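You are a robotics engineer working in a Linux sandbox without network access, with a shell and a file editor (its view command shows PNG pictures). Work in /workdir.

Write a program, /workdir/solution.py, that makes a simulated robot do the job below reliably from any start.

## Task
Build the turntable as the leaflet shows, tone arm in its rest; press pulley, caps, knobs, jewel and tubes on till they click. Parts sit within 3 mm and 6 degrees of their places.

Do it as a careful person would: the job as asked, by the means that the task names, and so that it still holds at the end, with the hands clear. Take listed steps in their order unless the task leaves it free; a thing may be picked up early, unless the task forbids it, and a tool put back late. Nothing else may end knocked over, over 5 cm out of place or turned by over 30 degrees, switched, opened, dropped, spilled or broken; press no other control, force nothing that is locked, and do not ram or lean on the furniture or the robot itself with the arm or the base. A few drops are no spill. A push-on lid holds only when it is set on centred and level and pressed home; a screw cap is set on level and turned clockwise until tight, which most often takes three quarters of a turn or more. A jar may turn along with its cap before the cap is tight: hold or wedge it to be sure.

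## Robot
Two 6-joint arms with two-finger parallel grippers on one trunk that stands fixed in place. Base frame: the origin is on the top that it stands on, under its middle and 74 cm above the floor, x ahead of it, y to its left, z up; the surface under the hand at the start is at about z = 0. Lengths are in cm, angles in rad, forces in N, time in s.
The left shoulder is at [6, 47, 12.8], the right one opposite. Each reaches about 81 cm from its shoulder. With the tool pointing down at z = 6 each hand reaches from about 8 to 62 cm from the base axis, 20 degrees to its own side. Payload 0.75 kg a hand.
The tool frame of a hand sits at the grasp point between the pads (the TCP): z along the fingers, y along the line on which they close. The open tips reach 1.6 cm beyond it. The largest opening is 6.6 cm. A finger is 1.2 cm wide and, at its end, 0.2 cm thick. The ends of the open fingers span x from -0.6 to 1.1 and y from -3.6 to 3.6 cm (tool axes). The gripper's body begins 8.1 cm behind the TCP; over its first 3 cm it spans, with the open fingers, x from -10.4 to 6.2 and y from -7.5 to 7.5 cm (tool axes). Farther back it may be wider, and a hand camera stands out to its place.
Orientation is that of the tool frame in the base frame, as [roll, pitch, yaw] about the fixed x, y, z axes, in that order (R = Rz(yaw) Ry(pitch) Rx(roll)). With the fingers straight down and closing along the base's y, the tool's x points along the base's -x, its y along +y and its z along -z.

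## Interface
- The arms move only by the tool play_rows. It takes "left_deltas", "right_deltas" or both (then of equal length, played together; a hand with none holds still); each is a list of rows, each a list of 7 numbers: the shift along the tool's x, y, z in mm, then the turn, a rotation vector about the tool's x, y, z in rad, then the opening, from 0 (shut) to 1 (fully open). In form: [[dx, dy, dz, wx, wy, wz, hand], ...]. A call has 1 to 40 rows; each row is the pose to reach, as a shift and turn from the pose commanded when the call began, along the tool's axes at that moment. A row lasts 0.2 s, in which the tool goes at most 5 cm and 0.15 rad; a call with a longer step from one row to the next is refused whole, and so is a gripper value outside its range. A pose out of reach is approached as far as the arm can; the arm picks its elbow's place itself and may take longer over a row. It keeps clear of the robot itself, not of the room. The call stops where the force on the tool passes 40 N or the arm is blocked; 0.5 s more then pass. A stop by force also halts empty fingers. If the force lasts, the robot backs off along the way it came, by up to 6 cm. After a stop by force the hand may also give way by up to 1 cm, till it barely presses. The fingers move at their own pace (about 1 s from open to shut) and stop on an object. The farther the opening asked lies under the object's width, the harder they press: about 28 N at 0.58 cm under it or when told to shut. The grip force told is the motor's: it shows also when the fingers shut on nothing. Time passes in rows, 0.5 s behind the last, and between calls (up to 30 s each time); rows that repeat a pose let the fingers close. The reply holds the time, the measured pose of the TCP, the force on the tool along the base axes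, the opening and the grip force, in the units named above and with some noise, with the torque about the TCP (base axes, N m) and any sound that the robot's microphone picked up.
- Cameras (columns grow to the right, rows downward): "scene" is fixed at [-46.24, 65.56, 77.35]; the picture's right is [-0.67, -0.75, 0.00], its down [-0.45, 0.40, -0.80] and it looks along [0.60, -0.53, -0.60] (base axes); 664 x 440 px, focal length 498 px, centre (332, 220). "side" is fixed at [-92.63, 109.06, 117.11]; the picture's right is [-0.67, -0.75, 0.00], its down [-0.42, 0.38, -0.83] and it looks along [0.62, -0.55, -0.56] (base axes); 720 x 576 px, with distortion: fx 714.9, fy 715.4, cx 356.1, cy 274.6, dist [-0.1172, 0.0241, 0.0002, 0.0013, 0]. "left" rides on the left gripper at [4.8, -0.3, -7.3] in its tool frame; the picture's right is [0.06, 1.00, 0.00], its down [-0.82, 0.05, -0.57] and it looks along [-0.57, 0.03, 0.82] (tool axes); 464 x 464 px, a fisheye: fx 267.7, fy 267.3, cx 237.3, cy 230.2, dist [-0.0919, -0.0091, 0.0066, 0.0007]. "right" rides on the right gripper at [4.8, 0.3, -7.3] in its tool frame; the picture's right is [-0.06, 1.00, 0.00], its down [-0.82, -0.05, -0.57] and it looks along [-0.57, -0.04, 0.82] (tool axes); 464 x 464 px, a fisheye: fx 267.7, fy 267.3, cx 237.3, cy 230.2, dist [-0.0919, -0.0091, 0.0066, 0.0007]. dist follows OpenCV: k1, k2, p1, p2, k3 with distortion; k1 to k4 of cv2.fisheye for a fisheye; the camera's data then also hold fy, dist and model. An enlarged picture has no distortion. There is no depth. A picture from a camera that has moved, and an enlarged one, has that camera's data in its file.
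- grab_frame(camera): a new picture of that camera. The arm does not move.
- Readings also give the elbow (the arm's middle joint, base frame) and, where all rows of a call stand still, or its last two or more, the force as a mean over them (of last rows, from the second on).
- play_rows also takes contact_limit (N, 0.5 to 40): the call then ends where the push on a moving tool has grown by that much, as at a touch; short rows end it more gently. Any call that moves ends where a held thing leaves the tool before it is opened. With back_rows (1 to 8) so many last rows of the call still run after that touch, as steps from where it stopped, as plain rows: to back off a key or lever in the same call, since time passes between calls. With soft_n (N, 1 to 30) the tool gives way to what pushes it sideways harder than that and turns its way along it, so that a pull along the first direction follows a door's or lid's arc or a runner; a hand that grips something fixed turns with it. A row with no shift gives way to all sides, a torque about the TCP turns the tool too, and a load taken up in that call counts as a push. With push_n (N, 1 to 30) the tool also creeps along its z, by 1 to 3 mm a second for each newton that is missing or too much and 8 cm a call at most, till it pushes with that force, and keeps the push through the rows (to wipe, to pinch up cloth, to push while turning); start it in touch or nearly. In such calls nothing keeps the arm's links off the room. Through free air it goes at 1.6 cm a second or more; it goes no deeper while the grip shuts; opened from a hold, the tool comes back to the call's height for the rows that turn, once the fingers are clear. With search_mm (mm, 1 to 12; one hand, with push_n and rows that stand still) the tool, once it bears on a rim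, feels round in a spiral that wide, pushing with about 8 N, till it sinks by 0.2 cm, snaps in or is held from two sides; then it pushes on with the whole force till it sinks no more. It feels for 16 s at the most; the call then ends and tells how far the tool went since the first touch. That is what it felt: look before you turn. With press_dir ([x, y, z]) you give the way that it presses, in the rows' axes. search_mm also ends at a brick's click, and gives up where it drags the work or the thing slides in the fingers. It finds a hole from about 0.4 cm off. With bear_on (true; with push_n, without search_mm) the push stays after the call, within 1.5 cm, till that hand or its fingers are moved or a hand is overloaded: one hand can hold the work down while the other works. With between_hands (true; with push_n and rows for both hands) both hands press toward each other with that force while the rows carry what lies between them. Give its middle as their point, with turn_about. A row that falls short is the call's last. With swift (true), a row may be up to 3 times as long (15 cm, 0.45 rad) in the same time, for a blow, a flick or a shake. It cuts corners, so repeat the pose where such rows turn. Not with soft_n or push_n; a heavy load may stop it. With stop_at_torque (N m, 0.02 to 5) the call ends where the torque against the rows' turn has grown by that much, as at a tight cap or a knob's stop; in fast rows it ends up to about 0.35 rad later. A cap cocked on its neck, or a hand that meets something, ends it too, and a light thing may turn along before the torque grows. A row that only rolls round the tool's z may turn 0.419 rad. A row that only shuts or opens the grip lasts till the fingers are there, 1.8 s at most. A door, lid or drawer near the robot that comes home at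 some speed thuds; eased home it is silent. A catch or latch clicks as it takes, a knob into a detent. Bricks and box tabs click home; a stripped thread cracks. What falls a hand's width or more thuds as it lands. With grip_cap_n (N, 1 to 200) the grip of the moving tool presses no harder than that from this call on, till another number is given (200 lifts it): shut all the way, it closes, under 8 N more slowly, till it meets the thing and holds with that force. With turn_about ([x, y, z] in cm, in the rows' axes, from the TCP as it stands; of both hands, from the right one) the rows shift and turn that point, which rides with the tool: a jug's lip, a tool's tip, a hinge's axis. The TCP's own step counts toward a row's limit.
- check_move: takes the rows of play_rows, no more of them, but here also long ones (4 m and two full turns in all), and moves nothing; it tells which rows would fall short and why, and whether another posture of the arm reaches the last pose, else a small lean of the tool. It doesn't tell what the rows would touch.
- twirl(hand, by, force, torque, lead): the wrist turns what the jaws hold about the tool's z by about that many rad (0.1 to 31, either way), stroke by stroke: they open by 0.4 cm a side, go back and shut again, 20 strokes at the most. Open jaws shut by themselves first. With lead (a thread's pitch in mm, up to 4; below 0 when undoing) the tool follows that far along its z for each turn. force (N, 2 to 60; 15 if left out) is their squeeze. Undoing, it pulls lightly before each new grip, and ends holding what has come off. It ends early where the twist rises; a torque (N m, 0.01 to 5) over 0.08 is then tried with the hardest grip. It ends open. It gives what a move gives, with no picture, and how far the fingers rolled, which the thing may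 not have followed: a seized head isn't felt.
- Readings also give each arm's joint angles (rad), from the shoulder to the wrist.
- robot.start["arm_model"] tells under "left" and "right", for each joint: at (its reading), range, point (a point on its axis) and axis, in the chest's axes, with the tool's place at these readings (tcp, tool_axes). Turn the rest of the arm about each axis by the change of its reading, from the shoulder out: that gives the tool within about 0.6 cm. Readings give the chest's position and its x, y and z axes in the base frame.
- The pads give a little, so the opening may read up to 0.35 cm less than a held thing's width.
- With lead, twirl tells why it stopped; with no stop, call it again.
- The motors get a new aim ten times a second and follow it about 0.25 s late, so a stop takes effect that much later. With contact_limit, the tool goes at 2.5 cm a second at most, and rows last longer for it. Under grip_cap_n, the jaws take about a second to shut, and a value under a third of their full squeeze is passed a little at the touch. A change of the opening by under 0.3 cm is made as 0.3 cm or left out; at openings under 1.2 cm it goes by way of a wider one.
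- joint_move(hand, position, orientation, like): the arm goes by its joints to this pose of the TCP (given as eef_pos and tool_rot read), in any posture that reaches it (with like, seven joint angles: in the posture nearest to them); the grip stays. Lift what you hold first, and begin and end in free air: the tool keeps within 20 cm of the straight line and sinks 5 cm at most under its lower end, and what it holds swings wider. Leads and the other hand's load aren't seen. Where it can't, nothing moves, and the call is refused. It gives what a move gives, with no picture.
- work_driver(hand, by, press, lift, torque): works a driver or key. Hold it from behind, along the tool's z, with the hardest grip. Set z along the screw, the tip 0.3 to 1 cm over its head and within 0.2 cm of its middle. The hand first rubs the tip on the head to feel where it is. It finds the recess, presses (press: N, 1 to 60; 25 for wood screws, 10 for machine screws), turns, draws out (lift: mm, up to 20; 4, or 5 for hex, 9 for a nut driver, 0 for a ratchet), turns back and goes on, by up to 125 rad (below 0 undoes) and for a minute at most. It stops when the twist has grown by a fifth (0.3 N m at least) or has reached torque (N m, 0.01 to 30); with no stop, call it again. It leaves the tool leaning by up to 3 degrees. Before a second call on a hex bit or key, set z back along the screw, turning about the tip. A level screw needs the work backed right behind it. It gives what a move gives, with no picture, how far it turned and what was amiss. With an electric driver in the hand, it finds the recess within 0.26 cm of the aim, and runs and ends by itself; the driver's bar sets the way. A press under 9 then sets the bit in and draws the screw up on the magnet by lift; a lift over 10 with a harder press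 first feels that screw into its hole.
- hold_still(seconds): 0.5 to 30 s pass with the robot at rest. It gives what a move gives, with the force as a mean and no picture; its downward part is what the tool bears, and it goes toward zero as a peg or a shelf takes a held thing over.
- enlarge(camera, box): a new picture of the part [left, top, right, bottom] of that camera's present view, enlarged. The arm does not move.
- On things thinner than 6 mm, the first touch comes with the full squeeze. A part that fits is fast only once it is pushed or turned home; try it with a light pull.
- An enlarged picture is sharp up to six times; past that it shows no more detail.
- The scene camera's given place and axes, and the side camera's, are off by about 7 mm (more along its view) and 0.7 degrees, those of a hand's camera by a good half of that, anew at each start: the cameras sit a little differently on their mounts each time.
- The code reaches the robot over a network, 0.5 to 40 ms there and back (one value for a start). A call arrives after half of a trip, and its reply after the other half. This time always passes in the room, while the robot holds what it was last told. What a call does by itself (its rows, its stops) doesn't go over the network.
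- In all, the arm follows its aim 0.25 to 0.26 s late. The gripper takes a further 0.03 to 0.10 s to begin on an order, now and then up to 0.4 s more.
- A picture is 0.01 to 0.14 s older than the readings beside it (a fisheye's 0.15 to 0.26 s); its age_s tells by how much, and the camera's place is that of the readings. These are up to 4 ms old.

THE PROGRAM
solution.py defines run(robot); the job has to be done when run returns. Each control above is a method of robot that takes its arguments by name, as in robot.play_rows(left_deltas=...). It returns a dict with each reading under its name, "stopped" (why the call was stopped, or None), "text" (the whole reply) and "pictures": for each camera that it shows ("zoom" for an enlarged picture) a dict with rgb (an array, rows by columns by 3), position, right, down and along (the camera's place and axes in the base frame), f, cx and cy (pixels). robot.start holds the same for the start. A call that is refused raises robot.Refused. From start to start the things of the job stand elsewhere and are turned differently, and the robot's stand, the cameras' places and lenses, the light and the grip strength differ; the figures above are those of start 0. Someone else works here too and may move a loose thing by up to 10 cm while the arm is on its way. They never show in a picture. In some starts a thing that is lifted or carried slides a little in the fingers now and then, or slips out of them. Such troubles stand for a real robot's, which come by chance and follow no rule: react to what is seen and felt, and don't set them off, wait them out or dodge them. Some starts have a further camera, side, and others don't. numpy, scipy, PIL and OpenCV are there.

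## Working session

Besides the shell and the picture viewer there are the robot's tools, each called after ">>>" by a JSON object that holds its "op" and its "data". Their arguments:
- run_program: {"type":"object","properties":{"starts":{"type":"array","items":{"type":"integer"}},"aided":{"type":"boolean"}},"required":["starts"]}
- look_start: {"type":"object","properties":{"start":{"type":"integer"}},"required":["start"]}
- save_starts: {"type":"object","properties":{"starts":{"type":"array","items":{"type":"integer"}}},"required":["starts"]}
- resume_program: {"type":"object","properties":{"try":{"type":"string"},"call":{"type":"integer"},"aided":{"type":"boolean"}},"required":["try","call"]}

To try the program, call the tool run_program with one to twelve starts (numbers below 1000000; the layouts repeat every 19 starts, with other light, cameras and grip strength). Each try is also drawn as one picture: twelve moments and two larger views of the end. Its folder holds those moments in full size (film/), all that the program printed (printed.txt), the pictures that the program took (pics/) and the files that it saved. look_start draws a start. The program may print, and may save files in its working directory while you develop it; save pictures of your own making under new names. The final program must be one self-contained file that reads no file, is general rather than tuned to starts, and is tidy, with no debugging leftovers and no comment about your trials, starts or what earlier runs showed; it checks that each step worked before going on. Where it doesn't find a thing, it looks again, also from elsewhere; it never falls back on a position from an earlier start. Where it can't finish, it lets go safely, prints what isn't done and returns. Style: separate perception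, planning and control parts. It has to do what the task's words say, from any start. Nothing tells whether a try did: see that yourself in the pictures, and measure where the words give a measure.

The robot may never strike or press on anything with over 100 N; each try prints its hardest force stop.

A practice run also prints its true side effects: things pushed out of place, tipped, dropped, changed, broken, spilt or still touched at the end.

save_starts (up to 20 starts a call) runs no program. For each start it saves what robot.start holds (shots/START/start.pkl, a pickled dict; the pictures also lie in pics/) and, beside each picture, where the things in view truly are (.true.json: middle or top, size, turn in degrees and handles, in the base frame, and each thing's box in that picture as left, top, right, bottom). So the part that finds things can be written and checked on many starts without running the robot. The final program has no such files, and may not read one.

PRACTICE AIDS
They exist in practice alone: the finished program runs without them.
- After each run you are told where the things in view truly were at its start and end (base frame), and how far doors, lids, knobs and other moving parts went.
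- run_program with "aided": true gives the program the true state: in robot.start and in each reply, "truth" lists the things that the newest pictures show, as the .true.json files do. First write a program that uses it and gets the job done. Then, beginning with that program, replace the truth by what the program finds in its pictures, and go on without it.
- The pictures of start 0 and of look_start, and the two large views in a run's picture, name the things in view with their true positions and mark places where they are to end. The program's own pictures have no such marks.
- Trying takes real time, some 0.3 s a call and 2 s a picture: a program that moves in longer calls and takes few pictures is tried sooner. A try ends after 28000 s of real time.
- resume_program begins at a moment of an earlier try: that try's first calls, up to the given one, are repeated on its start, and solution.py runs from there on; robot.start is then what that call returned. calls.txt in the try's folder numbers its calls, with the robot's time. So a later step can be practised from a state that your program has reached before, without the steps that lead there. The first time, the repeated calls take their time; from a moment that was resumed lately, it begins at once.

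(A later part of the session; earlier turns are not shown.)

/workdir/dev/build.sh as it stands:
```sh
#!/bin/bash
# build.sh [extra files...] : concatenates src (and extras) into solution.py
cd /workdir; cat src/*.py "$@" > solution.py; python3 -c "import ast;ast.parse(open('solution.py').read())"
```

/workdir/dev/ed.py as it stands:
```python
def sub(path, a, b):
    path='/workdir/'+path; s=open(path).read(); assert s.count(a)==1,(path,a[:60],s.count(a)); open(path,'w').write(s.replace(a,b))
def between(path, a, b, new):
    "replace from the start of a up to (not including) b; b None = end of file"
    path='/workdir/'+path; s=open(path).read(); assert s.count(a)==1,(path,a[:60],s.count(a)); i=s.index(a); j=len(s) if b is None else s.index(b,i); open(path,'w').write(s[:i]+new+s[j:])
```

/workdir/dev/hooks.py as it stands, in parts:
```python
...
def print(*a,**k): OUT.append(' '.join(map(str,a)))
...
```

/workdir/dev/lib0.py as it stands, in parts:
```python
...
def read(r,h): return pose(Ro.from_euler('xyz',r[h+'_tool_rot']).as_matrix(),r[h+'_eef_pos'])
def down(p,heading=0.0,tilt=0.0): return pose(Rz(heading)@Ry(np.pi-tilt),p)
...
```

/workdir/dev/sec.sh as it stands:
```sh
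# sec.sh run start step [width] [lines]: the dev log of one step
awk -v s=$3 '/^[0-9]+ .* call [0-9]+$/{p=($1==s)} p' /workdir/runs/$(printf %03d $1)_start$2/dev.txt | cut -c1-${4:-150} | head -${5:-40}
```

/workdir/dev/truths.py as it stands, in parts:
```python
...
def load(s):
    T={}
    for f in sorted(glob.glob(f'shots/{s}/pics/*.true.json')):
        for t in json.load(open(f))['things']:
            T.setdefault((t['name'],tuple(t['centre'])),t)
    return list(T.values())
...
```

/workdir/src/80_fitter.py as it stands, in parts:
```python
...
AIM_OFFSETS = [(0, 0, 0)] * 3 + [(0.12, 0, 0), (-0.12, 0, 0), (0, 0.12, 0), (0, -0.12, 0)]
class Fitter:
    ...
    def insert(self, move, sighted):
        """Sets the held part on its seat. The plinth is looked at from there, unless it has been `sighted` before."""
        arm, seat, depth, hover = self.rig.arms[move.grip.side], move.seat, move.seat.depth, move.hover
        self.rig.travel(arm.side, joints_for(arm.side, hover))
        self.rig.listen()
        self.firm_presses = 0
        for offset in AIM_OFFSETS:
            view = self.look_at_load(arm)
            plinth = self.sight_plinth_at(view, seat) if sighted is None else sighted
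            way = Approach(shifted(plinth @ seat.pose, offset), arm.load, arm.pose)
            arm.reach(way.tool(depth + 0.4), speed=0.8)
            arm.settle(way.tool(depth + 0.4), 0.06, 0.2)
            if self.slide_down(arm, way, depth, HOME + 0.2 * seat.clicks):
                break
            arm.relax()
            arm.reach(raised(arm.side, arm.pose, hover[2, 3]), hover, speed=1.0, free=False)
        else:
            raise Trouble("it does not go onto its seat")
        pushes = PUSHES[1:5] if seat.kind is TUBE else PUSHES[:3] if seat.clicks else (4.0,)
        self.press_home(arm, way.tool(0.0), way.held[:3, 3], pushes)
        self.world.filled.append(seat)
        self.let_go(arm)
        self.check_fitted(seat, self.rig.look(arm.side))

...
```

```bash
cd /workdir && for s in 61 62 63 64 65 66 67 68 70 71; do echo "== $s clicks $(grep -c CLICK runs/044_start$s/dev.txt) pokes $(grep -c '^ poke' runs/044_start$s/dev.txt) moves $(grep -c '^ move' runs/044_start$s/dev.txt)"; grep -E "trying|  !|jump|left out|search " runs/044_start$s/dev.txt | cut -c1-110; done; grep -B3 -A30 -m1 "hover 0.[0-3]" runs/044_start63/dev.txt | cut -c1-120
```

```text
== 61 clicks 10 pokes 2 moves 23
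 search survey 20 -> [] calls 58
== 62 clicks 10 pokes 1 moves 22
 search survey 20 -> [] calls 61
== 63 clicks 10 pokes 3 moves 26
 search survey 20 -> [] calls 85
motor: it does not go onto its seat; trying again
 search find_again ['motor'] -> [] calls 10
 search find_again ['spindle cap'] -> [] calls 11
== 64 clicks 10 pokes 4 moves 27
 search survey 20 -> [] calls 59
== 65 clicks 10 pokes 3 moves 21
 search survey 20 -> [] calls 64
   jump right 186 [0.09, -1.12, -0.32, -0.02, -0.11, 0.21]
== 66 clicks 9 pokes 2 moves 23
 search survey 20 -> [] calls 77
== 67 clicks 10 pokes 2 moves 24
 search survey 20 -> [] calls 65
== 68 clicks 10 pokes 3 moves 26
 search survey 20 -> [] calls 59
 search find_again ['knob'] -> [] calls 10
 search find_again ['counterweight'] -> [] calls 12
== 70 clicks 10 pokes 3 moves 22
 search survey 20 -> [] calls 58
== 71 clicks 10 pokes 3 moves 24
 search survey 20 -> [] calls 61
   ! short 385 pick ached as far as the arm can: row 7 (row 7: the arm would meet the robot's body; short by 0
tube: the right arm was stopped; trying again
   jump right 388 [-0.39, -0.55, -1.17, 0.18, 0.1, 1.02]
 search find_again ['tube'] -> [] calls 11
 after 0.67 0.12 [-0.02, 0.03, 0.0] [-0.0, -1.0, 0.0]
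15 spindle cap call 553
 move  right 0 20 up seat [27.17, -25.65, 0.67] cost 1.92 cpu 0
 hover 0.14 [26.66, -23.12, 0.7]
 hover 0.03 [27.17, -25.66, 0.67]
  hint spindle cap t0 [17.3, -26.6, 0.7]  e0.53 c0.73 g0.78=0.63 call 559
  verdict 1 spindle cap t0 [17.3, -26.5, 0.5]  0.7 0.28 call 563
  verdict 2 spindle cap t0 [17.3, -26.5, 0.5]  0.67 0.22 call 567
 search find_again ['spindle cap'] -> [] calls 11
 move  right 0 20 up seat [17.34, -26.53, 0.47] cost 2.28 cpu 7
 hover 0.62 [17.38, -26.58, 0.65]
 held 0.53 [-0.1, -0.0, 0.0] [0.0, 0.0, -0.0]
 down [-0.04, 0.03, 1.27] [0.12] [0.04, -0.0]
 press 0,3,5 (4,0,12)  0,6,14 (4,0,10)  2,7,16 (-1,-3,2) snap 0,2,0 (-1,-2,2)  CLICK
16 arm rest call 585
 move  right 90 0 up seat [23.27, -55.51, 2.89] cost 1.03 cpu 0
 hover 0.56 [23.21, -55.57, 2.89]
 held 0.4 [-0.06, 0.03, 0.01] [-1.0, -1.0, 0.0]
 down [0.13, -0.0, 2.07] [1.07, -0.02] [0.01, -0.02]
 press 0,0,4 (1,-2,-2)  0,3,11 (1,0,-3)  0,1,0 (1,0,-3)  
 after 0.37 0.07 [0.0, -0.0, -0.04] [-0.0, -0.0, -0.0]
17 arm pillar call 604
 move  right 0 0 up seat [35.33, -59.15, 2.97] cost 1.0 cpu 0
 hover 0.62 [35.33, -59.18, 2.89]
 held 0.44 [-0.01, -0.01, -0.05] [0.0, -0.0, 0.0]
 down [-0.02, -0.07, 2.59] [1.58, 0.37, 0.01] [0.03, 0.01]
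 press 0,0,3 (3,1,1)  2,2,8 (3,1,1)  -3,-4,-2 (4,-5,1)  
 after 0.53 0.01 [0.01, -0.02, 0.02] [1.0, -0.0, -0.0]
18 tone arm call 624
 move  right 90 12 up relay [22.43, -19.57, 1.5] cost 2.91 cpu 0
 hover 0.69 [22.42, -19.57, 1.53]
 held 0.44 [0.08, -0.04, 0.02] [-0.0, 2.0, 0.0]
 move  right 90 0 up seat [33.03, -33.02, 1.53] cost 1.1 cpu 0
 hover 0.69 [33.14, -32.99, 1.58]
```

```bash
cd /workdir && bash dev/sec.sh 44 63 0 170 45; echo; python3 - <<'EOF'
import pickle
C=pickle.load(open('/workdir/runs/044_start66/calls.pkl','rb'))
print([(i,c['step'],c['phase'],c['heard']) for i,c in enumerate(C,1) if c.get('heard')])
EOF
cat src/60_control.py
```

```text
0 motor call 87
 move  left 0 12 up seat [43.98, 4.36, 2.3] cost 1.43 cpu 2
 hover 0.57 [43.94, 4.38, 2.33]
 held 0.51 [0.11, -0.02, -0.22] [0.0, 0.0, -0.0]
 down [0.09, -0.02, 2.78] [2.02, 0.99, 0.33, 0.32, 0.33, 0.32] [-0.02, -0.07]
 held 0.54 [0.03, -0.0, -0.04] [0.0, 0.0, -0.0]
 down [0.0, 0.03, 2.81] [1.93, 0.75, 0.32, 0.32, 0.33, 0.32] [-0.03, -0.08]
 held 0.54 [0.03, 0.0, -0.01] [-0.0, 0.0, 0.0]
 down [0.01, -0.04, 2.83] [2.29, 1.87, 0.82, 0.31, 0.31, 0.31, 0.31] [-0.0, -0.03]
 held 0.55 [0.01, 0.0, -0.0] [0.0, 0.0, -0.0]
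 down [-0.04, -0.01, 2.61] [2.38, 2.03, 0.92, 0.35, 0.35, 0.35, 0.35] [-0.15, -0.04]
 held 0.54 [0.02, 0.0, 0.0] [-0.0, 1.0, 0.0]
 down [0.01, -0.03, 2.84] [2.0, 0.8, 0.33, 0.33, 0.33, 0.33] [0.05, -0.04]
 held 0.52 [0.02, 0.0, -0.01] [-0.0, 0.0, 0.0]
 down [-0.03, -0.04, 2.78] [2.01, 1.06, 0.35, 0.34, 0.34, 0.34] [0.02, -0.03]
 held 0.52 [0.0, 0.0, -0.0] [-0.0, 0.0, 0.0]
 down [-0.04, -0.02, 2.71] [2.42, 2.21, 1.74, 0.82, 0.43, 0.35, 0.35, 0.34, 0.34] [-0.06, 0.12]
motor: it does not go onto its seat; trying again
 held 0.48 [-0.01, 0.02, 0.01] [-0.0, -0.0, 0.0]
  hint motor t0 [43.9, 4.3, 2.4]  e0.48 c0.94 g0.87=0.66 call 190
  verdict 1 motor t0 [43.9, 4.3, 2.4]  0.69 0.21 call 193
  verdict 2 motor t0 [44.0, 4.3, 2.5]  0.66 0.24 call 197
 search find_again ['motor'] -> [] calls 10
 move  left 0 -12 up seat [44.02, 4.29, 2.46] cost 1.51 cpu 5
 hover 0.66 [43.86, 4.36, 2.31]
 held 0.42 [0.07, 0.0, -0.07] [-1.0, 0.0, -0.0]
 down [0.03, -0.01, 2.69] [1.9, 0.93, 0.33, 0.07] [-0.04, 0.01]
 press 0,2,3 (-4,1,7)  -1,2,6 (-4,1,7)  0,0,0 (-4,1,7)  
 after 0.51 0.03 [-0.01, 0.0, 0.32] [-0.0, -1.0, 0.0]

[(116, 1, 'press_home', 'snap'), (200, 5, 'press_home', 'snap'), (219, 6, 'press_home', 'snap'), (253, 7, 'press_home', 'snap'), (272, 8, 'press_home', 'snap'), (303, 9, 'press_home', 'snap'), (352, 11, 'press_home', 'snap'), (374, 12, 'press_home', 'snap'), (410, 13, 'press_home', 'snap'), (450, 15, 'let_go', 'snap')]
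# =============================================================================
# Control: driving one arm
# =============================================================================

# How far (degrees) a joint's aim must lead it to move it forward or backward, and the same per N m of load.
LEAD_FORWARD = np.radians([[0.28, 0.08, -0.15, 0.14, 0.2, 0.37], [0.0, -0.055, 0.0, -0.9, -1.0, 0.0]])
LEAD_BACKWARD = np.radians([[-0.28, -0.31, -1.13, -0.14, -0.08, -0.37], [0.0, -0.18, 0.0, -0.9, -1.0, 0.0]])
JOINT_TOLERANCE = np.radians([0.05, 0.05, 0.07, 0.1, 0.1, 0.25])
TRIM_LIMIT = np.radians([0.4, 0.7, 0.7, 1.2, 0.8, 1.0])


class Trouble(Exception):
    """Something did not go as planned, and is worth another attempt."""


class Defeat(Exception):
    """The job cannot go on."""


def bridged(side, start, end):
    """Joint angles from `start` (left out) to `end` in steps that a row can make."""
    step = difference(tool_pose(side, end), tool_pose(side, start))
    if np.linalg.norm(step[:3]) < 4.7 and np.linalg.norm(step[3:]) < 0.14:
        return [end]
    return bridged(side, start, (start + end) / 2) + bridged(side, (start + end) / 2, end)


def unwound(rows):
    """The rows with turns that grow on past half a turn, rather than flip over there."""
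    for before, row in zip(rows, rows[1:]):
        turn = np.array(row[3:6])
        row[3:6] = min(turn, turn - 2 * math.pi * unit(turn), key=lambda way: math.dist(way, before[3:6])).tolist()
    return rows


class Arm:
    """Drives an arm by its joints, making up for their friction and sag. Poses given and returned are true ones."""

    def __init__(self, robot, side, model):
        self.robot, self.side, self.model = robot, side, model
        self.aim = None
        self.aim_known = False
        self.jaws = 1.0
        self.load = None         # the part that the fingers should hold, with its pose in the tool's frame
        self.load_width = 0.0
        self.clicked = False
        self.trim = np.zeros((2, 6))
        self.note(robot.start)

    def note(self, reply):
        self.read = joints_for(self.side, read_pose(reply, self.side))
        self.opening = reply[f"{self.side}_opening"]
        self.force = np.linalg.norm(reply[f"{self.side}_contact_force"])
        self.clicked |= any(sound in reply["text"].partition("heard:")[2] for sound in ("snap", "click"))

    @property
    def joints(self):
        return self.model.true_joints(self.read)

    @property
    def pose(self):
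        return tool_pose(self.side, self.joints)

    @property
    def holds(self):
        return self.load is not None and abs(self.opening + 0.1 - self.load_width) < 0.35

    def lead(self, q, forward):
        load = gravity_load(self.side, q)
        return np.where(forward, LEAD_FORWARD[0] + LEAD_FORWARD[1] * load + self.trim[0],
                        LEAD_BACKWARD[0] + LEAD_BACKWARD[1] * load + self.trim[1])

    def send(self, control, **arguments):
        try:
            reply = control(**arguments)
        except self.robot.Refused as refusal:
            raise Trouble(f"the {self.side} arm refused a move ({refusal})") from refusal
        self.note(reply)
        return reply

    def jump(self, q):
        """Goes to these joint readings in the robot's own way, which also makes the arm's aim known."""
        T = tool_pose(self.side, q)
        flip = -1.0 if self.side == "left" else 1.0
        like = [flip * q[0], q[1], 0.0, q[2], flip * q[3], q[4], flip * q[5]]
        self.send(self.robot.joint_move, hand=self.side, position=T[:3, 3].tolist(), like=np.array(like).tolist(),
                  orientation=Rotation.from_matrix(T[:3, :3]).as_euler("xyz").tolist())
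        self.aim, self.aim_known = q.copy(), True

    def rows_to(self, aims, jaws):
        back = inverse(tool_pose(self.side, self.aim))
        steps = [back @ tool_pose(self.side, aim) for aim in aims]
        return [(10 * step[:3, 3]).tolist() + rotvec(step[:3, :3]).tolist() + [jaws] for step in steps]

    def play(self, aims):
        aims = [q for a, b in zip([self.aim, *aims], aims) for q in bridged(self.side, a, b)]
        for first in range(0, len(aims), 40):
            batch = aims[first:first + 40]
            reply = self.send(self.robot.play_rows, **{f"{self.side}_deltas": self.rows_to(batch, self.jaws)})
            self.aim = batch[-1]
            stopped = reply["stopped"] or "as far as the arm can" in reply["text"]
            if stopped:
                self.aim, self.aim_known = self.read.copy(), False
            if self.load and not self.holds:
                raise Trouble(f"the {self.side} hand does not hold the part")
            if stopped:
                raise Trouble(f"the {self.side} arm was stopped")

    def follow(self, path, rest=1, free=True):
        """Runs through true joint angles, a row each. In `free` air, what the joints miss trims their leads."""
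        at, aim, aims = self.read, self.aim, []
        way = np.zeros(6, int)
        for q in map(self.model.read_joints, path):
            moves, forward = np.abs(q - at) > JOINT_TOLERANCE, q > at
            aim, at = np.where(moves, q + self.lead(q, forward), aim), np.where(moves, q, at)
            way = np.where(moves, np.where(forward, 1, -1), way)
            aims.append(aim)
        self.play(aims + [aim] * rest)
        if free and self.aim_known and self.read[2] > 0.75:
            miss = np.clip(at - self.read, -TRIM_LIMIT, TRIM_LIMIT)
            self.trim = np.clip(self.trim + 0.45 * miss * [way > 0, way < 0], -TRIM_LIMIT, TRIM_LIMIT)

    def reach(self, *poses, speed=2.0, **options):
        """Takes the tool through these poses in straight lines."""
        poses = [self.pose, *poses]
        path = [self.joints] + [q for a, b in zip(poses, poses[1:]) for q in straight(self.side, a, b)]
        self.follow(paced(self.side, path, speed), **options)

    def settle(self, goal, aside, along):
        """Corrects the tool till it is near enough to the goal, sideways and in height."""
        for _ in range(4):
            miss = difference(goal, self.pose)
            if np.linalg.norm(miss[:2]) < aside and abs(miss[2]) < along and abs(miss[5]) < 0.012:
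                break
            self.follow([joints_for(self.side, goal)])

    def press(self, tool, point, force, wiggle=0.0):
        """Pushes straight down at a point, with the tool drawn towards a pose. A side force may circle meanwhile."""
        q = self.model.read_joints(joints_for(self.side, tool))
        sinking = joints_for(self.side, shifted(tool, -0.5 * UP)) > joints_for(self.side, tool)
        pushes = [-force * UP]
        if wiggle:
            pushes += [rot_z(k * math.pi / 3) @ [wiggle, 0.0, -force] for k in range(7)] + pushes
        aims = [q + self.lead(q, sinking) + wind_up(self.side, self.joints, push, point) for push in pushes]
        self.play(self.ramp(aims[0]) + aims)

    def relax(self):
        """Takes the load off the joints, leaving the tool where it is."""
        self.play(self.ramp(self.read + (self.lead(self.read, True) + self.lead(self.read, False)) / 2))

    def ramp(self, aim):
        return list(np.linspace(self.aim, aim, 2 + int(np.abs(aim - self.aim).max() / 0.03))[1:])

    def set_jaws(self, opening):
        self.jaws, self.load = opening / FULL_OPENING, None
        self.play([self.aim])

    def grasp(self, load, width):
        """Shuts the fingers and checks that they have met something of this width."""
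        self.set_jaws(0.0)
        self.load, self.load_width = load, width
        self.play([self.aim])
```

```bash
cd /workdir && sed -n 236,275p src/15_kit.py; cat > dev/downs.py <<'EOF'
import re,glob,sys,collections,numpy as np
D=collections.defaultdict(list); Aft=collections.defaultdict(list); N=collections.Counter()
for r in sys.argv[1:]:
  for f in glob.glob(f'/workdir/runs/{int(r):03d}_start*/dev.txt'):
    step=None; last=None
    for l in open(f):
        if m:=re.match(r'(\d+) \D+ call',l): step=int(m[1])
        if m:=re.match(r' down \[.*?\] \[(.*?)\]',l): last=float(m[1].split(',')[-1]) if m[1] else None; N[step]+=1
        if l.startswith(' press') and last is not None: D[step].append((last,int(re.findall(r',(-?\d+)\)',l)[-1])/100)); last=None
        if m:=re.match(r' after \S+ \S+ \[(.*?)\]',l): Aft[step].append(float(m[1].split(',')[2]))
for s in sorted(D):
    a=np.array(D[s]); b=np.array(Aft[s] or [0]); print(s,len(a),N[s],'down',a[:,0].mean().round(2),a[:,0].max(),'end',np.percentile(a[:,1],[0,50,100]).round(2),a[:,1].std().round(2),'after',np.percentile(b,[0,50,100]).round(2))
EOF
python3 dev/downs.py 37 41 44
```

```text
@dataclass(eq=False)
class Seat:
    """Where a part belongs, in the plinth's frame."""
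    kind: Kind
    place: tuple
    height: float       # of the part's foot once it is home
    mouth: float        # of the part's foot when it first meets its pin or socket
    clicks: bool = False

    @property
    def depth(self):
        return self.mouth - self.height

    @property
    def pose(self):
        return pose((*self.place, self.height))

    @property
    def solids(self):
        return moved(self.kind.solids, self.pose)


STEPS = [Seat(MOTOR, WELL, -2.4, 0.0),
         Seat(PULLEY, WELL, 1.25, 2.2, clicks=True),
         Seat(IDLER, IDLER_PIN, 1.4, 3.0), Seat(BEARING, SPINDLE, 0.0, 6.32),
         Seat(DRUM, SPINDLE, 1.2, 6.32), Seat(IDLER_CAP, IDLER_PIN, 2.35, 3.0, clicks=True),
         Seat(JEWEL, LAMP, 0.25, 1.03, clicks=True),
         *[Seat(KNOB, shaft, 0.25, 1.2, clicks=True) for shaft in KNOB_SHAFTS],
         Seat(CAPACITOR, CAPACITOR_RING, 0.0, 1.0),
         *[Seat(TUBE, place, 0.0, 0.7, clicks=True) for place in TUBE_SOCKETS],
         Seat(PLATTER, SPINDLE, 1.7, 4.3),
         Seat(SPINDLE_CAP, SPINDLE, 5.5, 6.32, clicks=True),
         Seat(REST, REST_PEG, 0.0, 1.62), Seat(PILLAR, PILLAR_PIN, 0.0, 2.2),
         Seat(TONE_ARM, PILLAR_PIN, 3.98, 5.78),
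         Seat(COUNTERWEIGHT, (PILLAR_PIN[0], PILLAR_PIN[1] + 3.45), 5.45, 7.03)]
KINDS = list(dict.fromkeys(seat.kind for seat in STEPS))


0 36 72 down 0.14 0.25 end [0.05 0.13 0.21] 0.04 after [-0.03  0.13  0.38]
1 36 36 down 0.26 0.44 end [-0.62 -0.03  0.11] 0.16 after [-0.05  0.1   0.28]
2 36 36 down 0.08 0.21 end [-0.01  0.06  0.22] 0.04 after [0.   0.05 0.11]
3 36 37 down 0.08 0.22 end [-0.05  0.03  0.2 ] 0.05 after [-0.14  0.    0.15]
4 36 38 down 0.06 0.22 end [-0.01  0.05  0.25] 0.04 after [0.01 0.06 0.1 ]
5 36 36 down 0.16 0.39 end [-0.21 -0.06  0.24] 0.09 after [0.08 0.15 0.19]
6 36 36 down 0.21 0.45 end [-0.27 -0.06  0.09] 0.08 after [0.13 0.13 0.13]
7 36 36 down 0.21 0.44 end [-0.55 -0.05  0.16] 0.13 after [0.03 0.1  0.22]
8 36 36 down 0.27 0.45 end [-0.17 -0.1   0.28] 0.09 after [0.04 0.08 0.12]
9 36 36 down 0.28 0.45 end [-0.16 -0.02  0.17] 0.07 after [0.03 0.11 0.17]
10 36 36 down 0.05 0.17 end [-0.44  0.04  0.48] 0.14 after [-0.04  0.03  0.14]
11 36 37 down 0.22 0.44 end [-0.57 -0.    0.08] 0.12 after [0.14 0.14 0.16]
12 36 36 down 0.25 0.45 end [-0.21 -0.05  0.17] 0.07 after [-0.01  0.1   0.2 ]
13 36 36 down 0.22 0.44 end [-0.65 -0.03  0.11] 0.16 after [-0.04 -0.02  0.1 ]
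14 36 40 down 0.05 0.22 end [-0.14  0.04  0.11] 0.05 after [-0.12  0.    0.1 ]
15 36 38 down 0.3 0.43 end [-0.21 -0.03  0.12] 0.08 after [-0.04  0.12  0.23]
16 36 37 down 0.04 0.24 end [-0.24 -0.02  0.24] 0.09 after [-0.17 -0.02  0.12]
17 34 39 down 0.08 0.24 end [-0.02  0.04  0.23] 0.05 after [-0.01  0.06  0.13]
18 33 33 down 0.07 0.21 end [-0.16  0.01  0.37] 0.1 after [-0.08  0.01  0.21]
19 33 35 down 0.14 0.23 end [-0.12  0.11  0.4 ] 0.1 after [-0.13  0.1   0.63]
```

```bash
cd /workdir && cat > /tmp/e5.py <<'EOF'
exec(open('/workdir/dev/ed.py').read())
sub('src/80_fitter.py','''        """Sets the held part on its seat. The plinth is looked at from there, unless it has been `sighted` before."""
''','''        """Sets the held part on its seat. The plinth is looked at from there, unless it has been `sighted` before.
        A part that stops just short of its home again and again is taken to be down."""
''')
sub('src/80_fitter.py','''        for offset in AIM_OFFSETS:
''','''        for attempt, offset in enumerate(AIM_OFFSETS):
''')
sub('src/80_fitter.py','''HOME + 0.2 * seat.clicks):''','''HOME + (0.2 if seat.clicks else min(0.06 * attempt, 0.18))):''')
EOF
python3 /tmp/e5.py; grep -c "^ down" runs/04[14]_*/dev.txt | sed 's/runs.//; s/.dev.txt//' | tr '\n' ' '; dev/build.sh dev/hooks.py
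```

```text
041_start48:20 041_start49:20 041_start50:20 041_start51:20 041_start52:20 041_start53:21 041_start54:23 041_start55:20 041_start56:20 041_start57:20 041_start58:20 041_start59:21 044_start60:17 044_start61:20 044_start62:22 044_start63:27 044_start64:20 044_start65:20 044_start66:20 044_start67:22 044_start68:20 044_start69:22 044_start70:20 044_start71:20 
```

>>> {"op": "run_program", "data": {"starts": [72,73,74,75,76,77,78,79,80,81,82,83]}}

```text
start 72: the program ran to its end; ended at 1112 s after 544 calls; force stops 0; side effects: none; picture: runs/047_start72/film.png
truly, at the start (base frame, cm): turntable plinth middle [30.7, -12.9, 5.5], turned 92.0 degrees; motor middle [2.9, 25.9, 2.3], turned 86.0 degrees; idler wheel middle [13.5, 5.2, 0.5], turned -79.0 degrees; thrust bearing middle [27.5, 36.7, 0.6], turned -47.0 degrees; drive drum middle [13.4, 16.1, 1.3], turned 117.0 degrees; platter middle [38.8, 21.1, 1.9], turned -12.0 degrees; counterweight middle [21.7, -40.8, 0.7], turned -88.0 degrees; arm rest middle [45.8, -29.1, 2.9], turned -42.0 degrees; arm pillar middle [33.5, -56.2, 2.9], turned -6.0 degrees; capacitor middle [42.8, -64.7, 1.9], turned -170.0 degrees; tone arm middle [33.6, -35.0, 1.6], turned -88.0 degrees; motor pulley middle [32.0, -41.1, 0.7], turned -46.0 degrees; idler cap middle [26.8, -40.7, 0.6], turned -77.0 degrees; spindle cap middle [27.4, -54.6, 0.7], turned 123.0 degrees; lamp jewel middle [18.8, -45.9, 0.7], turned 52.0 degrees; plain knob middle [34.7, -49.3, 0.9], turned 173.0 degrees
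truly, at the end (base frame, cm): turntable plinth middle [30.7, -13.0, 5.5], turned 92.0 degrees; motor middle [30.7, -25.8, 4.5], turned -4.0 degrees; idler wheel middle [28.7, -24.2, 6.5], turned -48.0 degrees; thrust bearing middle [30.5, -19.9, 5.2], turned -60.0 degrees; drive drum middle [30.4, -20.0, 7.0], turned 74.0 degrees; platter middle [30.5, -20.0, 8.1], turned -71.0 degrees; counterweight middle [21.6, -7.1, 11.0], turned -87.0 degrees; arm rest middle [34.0, -6.6, 7.5], turned -88.0 degrees; arm pillar middle [25.0, -6.9, 7.5], turned 69.0 degrees; capacitor middle [21.9, -12.1, 6.5], turned -79.0 degrees; tone arm middle [30.4, -6.7, 10.1], turned 92.0 degrees; motor pulley middle [30.7, -25.8, 6.5], turned -46.0 degrees; idler cap middle [28.7, -24.2, 7.5], turned -2.0 degrees; spindle cap middle [30.5, -20.0, 10.8], turned -176.0 degrees; lamp jewel middle [39.6, -10.8, 5.5], turned 142.0 degrees; plain knob middle [39.5, -27.6, 5.7], turned -157.0 degrees
The turntable is built.

start 73: the simulator could not run this start; take another

start 74: the simulator could not run this start; take another

start 75: the program ran to its end; ended at 1285 s after 607 calls; force stops 0; side effects: none; picture: runs/047_start75/film.png
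truly, at the start (base frame, cm): turntable plinth middle [32.0, 8.0, 5.5], turned -90.0 degrees; motor middle [23.2, 38.4, 2.3], turned 164.0 degrees; idler wheel middle [24.8, 57.2, 0.5], turned 166.0 degrees; thrust bearing middle [18.5, 44.2, 0.6], turned 64.0 degrees; drive drum middle [15.6, 18.6, 1.3], turned 78.0 degrees; platter middle [44.4, 41.6, 1.9], turned -93.0 degrees; counterweight middle [10.6, -30.6, 0.7], turned -37.0 degrees; arm rest middle [36.0, -12.8, 2.9], turned -5.0 degrees; arm pillar middle [22.2, -12.5, 2.9], turned 78.0 degrees; capacitor middle [16.7, -29.8, 1.9], turned -21.0 degrees; tone arm middle [43.0, -20.9, 1.6], turned -15.0 degrees; motor pulley middle [27.5, -29.2, 0.7], turned 32.0 degrees; idler cap middle [21.5, -23.8, 0.6], turned -120.0 degrees; spindle cap middle [34.0, -38.5, 0.7], turned -175.0 degrees; lamp jewel middle [55.2, -18.6, 0.7], turned 12.0 degrees; plain knob middle [25.7, -38.1, 0.9], turned 53.0 degrees
truly, at the end (base frame, cm): turntable plinth middle [32.0, 8.0, 5.5], turned -90.0 degrees; motor middle [32.5, 20.8, 4.5], turned 134.0 degrees; idler wheel middle [34.5, 19.1, 6.5], turned 60.0 degrees; thrust bearing middle [32.5, 14.9, 5.2], turned 17.0 degrees; drive drum middle [32.5, 14.9, 7.0], turned 32.0 degrees; platter middle [32.5, 15.0, 8.1], turned -123.0 degrees; counterweight middle [40.8, 1.8, 11.0], turned 84.0 degrees; arm rest middle [28.4, 1.7, 7.5], turned 90.0 degrees; arm pillar middle [37.5, 1.7, 7.5], turned 175.0 degrees; capacitor middle [40.8, 6.8, 6.5], turned -81.0 degrees; tone arm middle [32.0, 1.7, 10.1], turned -89.0 degrees; motor pulley middle [32.5, 20.8, 6.5], turned 121.0 degrees; idler cap middle [34.4, 19.1, 7.5], turned -91.0 degrees; spindle cap middle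 [32.5, 15.0, 10.8], turned -58.0 degrees; lamp jewel middle [23.0, 6.2, 5.5], turned 12.0 degrees; plain knob middle [23.8, -5.8, 5.7], turned 98.0 degrees
The turntable is built.

start 76: the simulator could not run this start; take another

start 77: the program ran to its end; ended at 1038 s after 530 calls; force stops 0; side effects: none; picture: runs/047_start77/film.png
truly, at the start (base frame, cm): turntable plinth middle [31.6, -2.3, 5.5], turned -92.0 degrees; motor middle [23.4, 26.9, 2.3], turned -127.0 degrees; idler wheel middle [14.6, 2.2, 0.5], turned 172.0 degrees; thrust bearing middle [16.2, 26.1, 0.6], turned -74.0 degrees; drive drum middle [16.9, 35.8, 1.3], turned 58.0 degrees; platter middle [41.1, 33.9, 1.9], turned -103.0 degrees; counterweight middle [8.5, -15.9, 0.7], turned 97.0 degrees; arm rest middle [55.0, -29.9, 2.9], turned -40.0 degrees; arm pillar middle [35.4, -32.5, 2.9], turned 100.0 degrees; capacitor middle [9.5, -20.4, 1.9], turned 125.0 degrees; tone arm middle [24.4, -40.0, 1.6], turned -171.0 degrees; motor pulley middle [8.4, -34.3, 0.7], turned 110.0 degrees; idler cap middle [34.4, -51.9, 0.6], turned 56.0 degrees; spindle cap middle [60.2, -29.3, 0.7], turned -126.0 degrees; lamp jewel middle [44.7, -24.7, 0.7], turned 111.0 degrees; plain knob middle [41.3, -29.6, 0.9], turned 76.0 degrees
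truly, at the end (base frame, cm): turntable plinth middle [31.6, -2.3, 5.5], turned -93.0 degrees; motor middle [32.6, 10.4, 4.5], turned -144.0 degrees; idler wheel middle [34.5, 8.7, 6.5], turned 175.0 degrees; thrust bearing middle [32.4, 4.7, 5.2], turned -92.0 degrees; drive drum middle [32.4, 4.7, 7.0], turned 25.0 degrees; platter middle [32.4, 4.7, 8.1], turned -150.0 degrees; counterweight middle [40.1, -8.9, 11.0], turned 19.0 degrees; arm rest middle [27.8, -8.3, 7.5], turned 87.0 degrees; arm pillar middle [36.8, -8.8, 7.5], turned 127.0 degrees; capacitor middle [40.3, -3.9, 6.5], turned 145.0 degrees; tone arm middle [31.3, -8.5, 10.1], turned -92.0 degrees; motor pulley middle [32.6, 10.4, 6.5], turned 163.0 degrees; spindle cap middle [32.4, 4.7, 10.8], turned -175.0 degrees; lamp jewel middle [22.5, -3.7, 5.5], turned 167.0 degrees; plain knob middle [24.0, 13.0, 5.7], turned 118.0 degrees; plain knob middle [22.8, -15.7, 5.7], turned -65.0 degrees
The turntable is built.

start 78: the program ran to its end; ended at 1020 s after 520 calls; force stops 0; side effects: none; picture: runs/047_start78/film.png
truly, at the start (base frame, cm): turntable plinth middle [31.1, -3.8, 5.5], turned -91.0 degrees; motor middle [16.2, 38.2, 2.3], turned 115.0 degrees; idler wheel middle [30.5, 29.4, 0.5], turned 177.0 degrees; thrust bearing middle [17.0, 27.1, 0.6], turned 73.0 degrees; drive drum middle [29.9, 49.8, 1.3], turned -73.0 degrees; platter middle [44.4, 30.3, 1.9], turned -6.0 degrees; counterweight middle [13.4, -3.9, 0.7], turned -110.0 degrees; arm rest middle [33.7, -53.2, 2.9], turned -1.0 degrees; arm pillar middle [19.6, -28.1, 2.9], turned 175.0 degrees; capacitor middle [22.5, -34.9, 1.9], turned -19.0 degrees; tone arm middle [34.2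, -24.4, 1.6], turned -91.0 degrees; motor pulley middle [31.7, -38.0, 0.7], turned -148.0 degrees; idler cap middle [36.3, -44.9, 0.6], turned -105.0 degrees; spindle cap middle [37.7, -40.7, 0.7], turned 90.0 degrees; lamp jewel middle [30.2, -46.5, 0.7], turned -111.0 degrees; plain knob middle [38.2, -31.0, 0.9], turned 41.0 degrees
truly, at the end (base frame, cm): turntable plinth middle [31.1, -3.8, 5.5], turned -91.0 degrees; motor middle [31.7, 9.0, 4.5], turned 95.0 degrees; idler wheel middle [33.6, 7.3, 6.5], turned 131.0 degrees; thrust bearing middle [31.7, 3.2, 5.2], turned 57.0 degrees; drive drum middle [31.7, 3.2, 7.0], turned -153.0 degrees; platter middle [31.6, 3.2, 8.1], turned -37.0 degrees; counterweight middle [39.8, -10.2, 11.0], turned -175.0 degrees; arm rest middle [27.4, -9.9, 7.5], turned 89.0 degrees; arm pillar middle [36.5, -10.1, 7.5], turned 159.0 degrees; capacitor middle [39.8, -5.1, 6.5], turned -1.0 degrees; tone arm middle [31.0, -10.0, 10.1], turned -91.0 degrees; motor pulley middle [31.7, 9.0, 6.5], turned 52.0 degrees; idler cap middle [33.7, 7.3, 7.5], turned -59.0 degrees; spindle cap middle [31.7, 3.2, 10.8], turned 134.0 degrees; lamp jewel middle [22.0, -5.4, 5.5], turned -21.0 degrees; plain knob middle [27.0, -17.5, 5.7], turned 70.0 degrees
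The turntable is built.

start 79: the program ran to its end; ended at 1307 s after 609 calls; force stops 0; side effects: none; picture: runs/047_start79/film.png
truly, at the start (base frame, cm): turntable plinth middle [30.0, 13.2, 5.5], turned -88.0 degrees; motor middle [13.0, 11.6, 2.3], turned -114.0 degrees; idler wheel middle [8.5, 35.1, 0.5], turned -22.0 degrees; thrust bearing middle [13.9, 69.9, 0.6], turned 71.0 degrees; drive drum middle [10.0, 26.0, 1.3], turned -65.0 degrees; platter middle [32.1, 55.2, 1.9], turned 12.0 degrees; counterweight middle [28.1, -16.4, 0.7], turned -57.0 degrees; arm rest middle [36.4, -10.7, 2.9], turned -108.0 degrees; arm pillar middle [17.4, -35.7, 2.9], turned -147.0 degrees; capacitor middle [43.6, -11.9, 1.9], turned 98.0 degrees; tone arm middle [22.1, -7.5, 1.6], turned -93.0 degrees; motor pulley middle [34.5, -17.0, 0.7], turned 150.0 degrees; idler cap middle [54.2, -16.2, 0.6], turned 130.0 degrees; spindle cap middle [15.7, -27.4, 0.7], turned -48.0 degrees; lamp jewel middle [20.0, -22.0, 0.7], turned 141.0 degrees; plain knob middle [8.4, 4.4, 0.9], turned 167.0 degrees
truly, at the end (base frame, cm): turntable plinth middle [30.0, 13.2, 5.5], turned -88.0 degrees; motor middle [30.0, 26.0, 4.5], turned -103.0 degrees; idler wheel middle [32.1, 24.4, 6.5], turned 55.0 degrees; thrust bearing middle [30.3, 20.2, 5.2], turned -59.0 degrees; drive drum middle [30.2, 20.2, 7.0], turned -64.0 degrees; platter middle [30.2, 20.2, 8.1], turned -47.0 degrees; counterweight middle [39.1, 7.3, 11.0], turned -99.0 degrees; arm rest middle [26.8, 6.9, 7.5], turned -88.0 degrees; arm pillar middle [35.8, 7.2, 7.5], turned 110.0 degrees; capacitor middle [38.8, 12.3, 6.5], turned 115.0 degrees; tone arm middle [30.3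, 7.0, 10.1], turned -88.0 degrees; motor pulley middle [30.0, 26.0, 6.5], turned -174.0 degrees; spindle cap middle [30.3, 20.2, 10.8], turned -167.0 degrees; lamp jewel middle [21.1, 11.1, 5.5], turned 130.0 degrees; plain knob middle [21.2, 27.8, 5.7], turned 124.0 degrees; plain knob middle [26.7, -0.8, 5.7], turned 34.0 degrees
The turntable is built.

start 80: the program ran to its end; ended at 1104 s after 541 calls; force stops 0; side effects: none; picture: runs/047_start80/film.png
truly, at the start (base frame, cm): turntable plinth middle [32.3, 10.2, 5.5], turned -91.0 degrees; motor middle [19.8, 53.1, 2.3], turned 27.0 degrees; idler wheel middle [16.9, 30.5, 0.5], turned 99.0 degrees; thrust bearing middle [16.6, 60.0, 0.6], turned -35.0 degrees; drive drum middle [27.1, 42.6, 1.3], turned -82.0 degrees; platter middle [48.2, 42.0, 1.9], turned 177.0 degrees; counterweight middle [14.1, -2.9, 0.7], turned -59.0 degrees; arm rest middle [44.5, -18.7, 2.9], turned 179.0 degrees; arm pillar middle [9.8, -24.6, 2.9], turned -119.0 degrees; capacitor middle [14.6, -33.2, 1.9], turned -85.0 degrees; tone arm middle [32.7, -18.3, 1.6], turned 56.0 degrees; motor pulley middle [37.2, -33.5, 0.7], turned -163.0 degrees; idler cap middle [16.2, -20.5, 0.6], turned -30.0 degrees; spindle cap middle [13.0, -16.1, 0.7], turned 110.0 degrees; lamp jewel middle [23.7, -48.3, 0.7], turned -19.0 degrees; plain knob middle [48.9, -13.1, 0.9], turned 180.0 degrees
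truly, at the end (base frame, cm): turntable plinth middle [32.2, 10.2, 5.5], turned -92.0 degrees; motor middle [33.1, 22.9, 4.5], turned -66.0 degrees; idler wheel middle [35.0, 21.2, 6.5], turned 83.0 degrees; thrust bearing middle [32.9, 17.2, 5.2], turned -155.0 degrees; drive drum middle [33.0, 17.2, 7.0], turned -144.0 degrees; platter middle [32.9, 17.2, 8.1], turned 130.0 degrees; counterweight middle [40.8, 3.7, 11.0], turned -1.0 degrees; arm rest middle [28.6, 4.0, 7.5], turned -92.0 degrees; arm pillar middle [37.5, 3.8, 7.5], turned 149.0 degrees; capacitor middle [41.0, 8.7, 6.5], turned -87.0 degrees; tone arm middle [32.0, 3.9, 10.1], turned -91.0 degrees; motor pulley middle [33.1, 22.9, 6.5], turned -89.0 degrees; idler cap middle [35.0, 21.2, 7.5], turned -47.0 degrees; spindle cap middle [32.9, 17.1, 10.8], turned 154.0 degrees; lamp jewel middle [23.2, 8.6, 5.5], turned -8.0 degrees; plain knob middle [23.7, -3.4, 5.7], turned 118.0 degrees
The turntable is built.

start 81: the program ran to its end; ended at 1219 s after 638 calls; force stops 0; side effects: none; picture: runs/047_start81/film.png
truly, at the start (base frame, cm): turntable plinth middle [31.7, -4.7, 5.5], turned -160.0 degrees; motor middle [8.3, 34.5, 2.3], turned -125.0 degrees; idler wheel middle [27.0, 43.7, 0.5], turned -177.0 degrees; thrust bearing middle [15.7, 22.9, 0.6], turned -32.0 degrees; drive drum middle [42.2, 45.4, 1.3], turned 101.0 degrees; platter middle [34.7, 26.2, 1.9], turned -82.0 degrees; counterweight middle [33.5, -43.6, 0.7], turned -118.0 degrees; arm rest middle [26.4, -49.7, 2.9], turned 9.0 degrees; arm pillar middle [27.7, -56.2, 2.9], turned -79.0 degrees; capacitor middle [33.0, -32.3, 1.9], turned 84.0 degrees; tone arm middle [33.5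, -23.8, 1.6], turned -90.0 degrees; motor pulley middle [20.8, -43.2, 0.7], turned -142.0 degrees; idler cap middle [21.8, -54.8, 0.6], turned -118.0 degrees; spindle cap middle [31.3, -27.7, 0.7], turned -153.0 degrees; lamp jewel middle [40.8, -41.5, 0.7], turned 120.0 degrees; plain knob middle [45.7, -32.6, 0.9], turned -56.0 degrees
truly, at the end (base frame, cm): turntable plinth middle [31.7, -4.7, 5.5], turned -160.0 degrees; motor middle [43.9, -0.9, 4.5], turned 32.0 degrees; idler wheel middle [43.0, -3.2, 6.5], turned -86.0 degrees; thrust bearing middle [38.4, -2.8, 5.2], turned -13.0 degrees; drive drum middle [38.5, -2.8, 7.0], turned 46.0 degrees; platter middle [38.5, -2.8, 8.1], turned -107.0 degrees; counterweight middle [28.8, -15.1, 11.0], turned -21.0 degrees; arm rest middle [24.6, -3.5, 7.5], turned 20.0 degrees; arm pillar middle [27.7, -12.0, 7.5], turned 16.0 degrees; capacitor middle [33.5, -13.4, 6.5], turned 102.0 degrees; tone arm middle [25.9, -6.8, 10.1], turned -161.0 degrees; motor pulley middle [43.9, -0.9, 6.5], turned 103.0 degrees; idler cap middle [43.0, -3.2, 7.5], turned 20.0 degrees; spindle cap middle [38.4, -2.8, 10.8], turned 118.0 degrees; lamp jewel middle [27.0, 3.2, 5.5], turned -176.0 degrees; plain knob middle [17.4, -5.8, 5.7], turned 8.0 degrees
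The turntable is built.

start 82: the program ran to its end; ended at 1158 s after 590 calls; force stops 0; side effects: none; picture: runs/047_start82/film.png
truly, at the start (base frame, cm): turntable plinth middle [27.7, 1.6, 5.5], turned -90.0 degrees; motor middle [43.7, 4.4, 2.3], turned -121.0 degrees; idler wheel middle [45.0, 21.0, 0.5], turned -161.0 degrees; thrust bearing middle [12.7, 17.6, 0.6], turned 155.0 degrees; drive drum middle [20.2, 45.6, 1.3], turned 72.0 degrees; platter middle [51.9, 36.8, 1.9], turned -78.0 degrees; counterweight middle [22.4, -29.3, 0.7], turned 117.0 degrees; arm rest middle [23.3, -55.5, 2.9], turned -122.0 degrees; arm pillar middle [35.4, -59.1, 2.9], turned 58.0 degrees; capacitor middle [46.6, -31.1, 1.9], turned 40.0 degrees; tone arm middle [22.4, -19.5, 1.6], turned -92.0 degrees; motor pulley middle [24.8, -34.2, 0.7], turned 94.0 degrees; idler cap middle [44.4, -53.2, 0.6], turned -165.0 degrees; spindle cap middle [27.1, -25.7, 0.7], turned -121.0 degrees; lamp jewel middle [23.1, -49.6, 0.7], turned 137.0 degrees; plain knob middle [34.7, -27.3, 0.9], turned -105.0 degrees
truly, at the end (base frame, cm): turntable plinth middle [27.7, 1.6, 5.5], turned -90.0 degrees; motor middle [28.2, 14.4, 4.5], turned -136.0 degrees; idler wheel middle [30.1, 12.7, 6.5], turned 154.0 degrees; thrust bearing middle [28.2, 8.6, 5.2], turned 170.0 degrees; drive drum middle [28.2, 8.6, 7.0], turned -3.0 degrees; platter middle [28.1, 8.6, 8.1], turned -124.0 degrees; counterweight middle [36.5, -4.7, 11.0], turned 89.0 degrees; arm rest middle [24.2, -4.6, 7.5], turned -91.0 degrees; arm pillar middle [33.2, -4.6, 7.5], turned 136.0 degrees; capacitor middle [36.5, 0.4, 6.5], turned 85.0 degrees; tone arm middle [27.7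, -4.6, 10.1], turned -91.0 degrees; motor pulley middle [28.2, 14.4, 6.5], turned 142.0 degrees; idler cap middle [30.1, 12.7, 7.5], turned -16.0 degrees; spindle cap middle [28.2, 8.6, 10.8], turned -120.0 degrees; lamp jewel middle [18.7, -0.3, 5.5], turned -117.0 degrees; plain knob middle [24.0, -12.2, 5.7], turned -76.0 degrees
The turntable is built.

start 83: the program ran to its end; ended at 1132 s after 562 calls; force stops 0; side effects: none; picture: runs/047_start83/film.png
truly, at the start (base frame, cm): turntable plinth middle [32.0, 8.0, 5.5], turned -90.0 degrees; motor middle [21.1, 49.0, 2.3], turned -122.0 degrees; idler wheel middle [12.6, 26.1, 0.5], turned -95.0 degrees; thrust bearing middle [18.6, 40.3, 0.6], turned 65.0 degrees; drive drum middle [10.9, 18.4, 1.3], turned -74.0 degrees; platter middle [40.6, 44.0, 1.9], turned 41.0 degrees; counterweight middle [12.7, -26.4, 0.7], turned -100.0 degrees; arm rest middle [17.9, -3.0, 2.9], turned -141.0 degrees; arm pillar middle [24.4, -15.4, 2.9], turned -176.0 degrees; capacitor middle [55.7, -27.4, 1.9], turned -103.0 degrees; tone arm middle [45.8, 3.4, 1.6], turned -180.0 degrees; motor pulley middle [9.9, 12.3, 0.7], turned 38.0 degrees; idler cap middle [43.1, -30.7, 0.6], turned -44.0 degrees; spindle cap middle [10.6, -17.9, 0.7], turned -53.0 degrees; lamp jewel middle [15.8, -16.5, 0.7], turned -109.0 degrees; plain knob middle [33.2, -19.3, 0.9], turned 51.0 degrees
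truly, at the end (base frame, cm): turntable plinth middle [32.0, 8.0, 5.5], turned -90.0 degrees; motor middle [32.5, 20.8, 4.5], turned 148.0 degrees; thrust bearing middle [32.5, 15.0, 5.2], turned 35.0 degrees; drive drum middle [32.5, 15.0, 7.0], turned -74.0 degrees; platter middle [32.5, 15.0, 8.1], turned -2.0 degrees; counterweight middle [40.8, 1.8, 11.0], turned 155.0 degrees; arm rest middle [28.5, 1.8, 7.5], turned -91.0 degrees; arm pillar middle [37.5, 1.8, 7.5], turned -175.0 degrees; capacitor middle [40.8, 6.7, 6.5], turned -14.0 degrees; tone arm middle [32.0, 1.8, 10.1], turned -90.0 degrees; motor pulley middle [32.5, 20.8, 6.5], turned 83.0 degrees; idler cap middle [34.5, 19.1, 7.5], turned -14.0 degrees; spindle cap middle [32.5, 15.0, 10.8], turned -23.0 degrees; lamp jewel middle [23.0, 6.2, 5.5], turned 144.0 degrees; plain knob middle [28.2, -5.8, 5.7], turned 66.0 degrees; plain knob middle [23.7, 22.9, 5.7], turned -3.0 degrees
The turntable is built.
```

```bash
cd /workdir; ls runs | tail -14 | tr '\n' ' '; ls runs/047_start7[346] 2>&1 | head; df -h /workdir | tail -1; du -sh runs; cat > dev/brief.sh <<'EOF'
r=$(printf %03d $1)
for d in /workdir/runs/${r}_start*; do f=$d/dev.txt; [ -f $f ] || continue; echo "== ${d##*start} clicks $(grep -c CLICK $f) pokes $(grep -c '^ poke' $f) moves $(grep -c '^ move' $f) downs $(grep -c '^ down' $f) $(head -30 $f | grep -m1 'search survey' | cut -c16-)"; grep -E "trying|  !|jump|left out|search find|Trace|Stopped" $f | cut -c1-110; done
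EOF
bash dev/brief.sh 47
```

```text
045_start69 046_start60 047_start72 047_start73 047_start74 047_start75 047_start76 047_start77 047_start78 047_start79 047_start80 047_start81 047_start82 047_start83 runs/047_start73:
fault.txt
pics
printed.txt
solution.py

runs/047_start74:
fault.txt
pics
printed.txt
/dev/vda        252G   13G   69G  16% /
11G	runs
== 72 clicks 10 pokes 1 moves 24 downs 20 20 -> [] calls 72
 search find_again ['motor pulley'] -> [] calls 9
   jump right 288 [-0.12, -1.46, 0.02, 0.0, -0.39, 0.03]
== 75 clicks 10 pokes 2 moves 28 downs 21 20 -> [] calls 66
   ! 522 insert stopped in row 8 (right hand): the held thing left the tool; the commanded pose is now the Non
arm pillar: the right hand does not hold the part; trying again
   jump right 525 [-0.0, -0.57, -0.88, -0.01, 0.38, 0.11]
 search find_again ['arm pillar'] -> [] calls 12
== 77 clicks 10 pokes 2 moves 21 downs 21 20 -> [] calls 65
== 78 clicks 10 pokes 5 moves 22 downs 20 20 -> [] calls 56
== 79 clicks 10 pokes 2 moves 27 downs 20 20 -> [] calls 92
== 80 clicks 10 pokes 2 moves 23 downs 20 20 -> [] calls 65
== 81 clicks 10 pokes 3 moves 22 downs 28 20 -> [] calls 57
tube: it does not go onto its seat; trying again
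   jump right 431 [-0.3, 0.31, -0.12, 0.05, -0.67, -0.55]
 search find_again ['tube'] -> [] calls 9
   jump left 515 [-0.01, -2.05, 0.33, 0.06, -1.32, 0.46]
== 82 clicks 10 pokes 5 moves 24 downs 20 20 -> [] calls 63
   jump right 488 [0.03, -1.35, 0.54, 0.16, -1.1, 0.07]
== 83 clicks 10 pokes 4 moves 27 downs 20 20 -> [] calls 58
 search find_again ['motor'] -> [] calls 9
```

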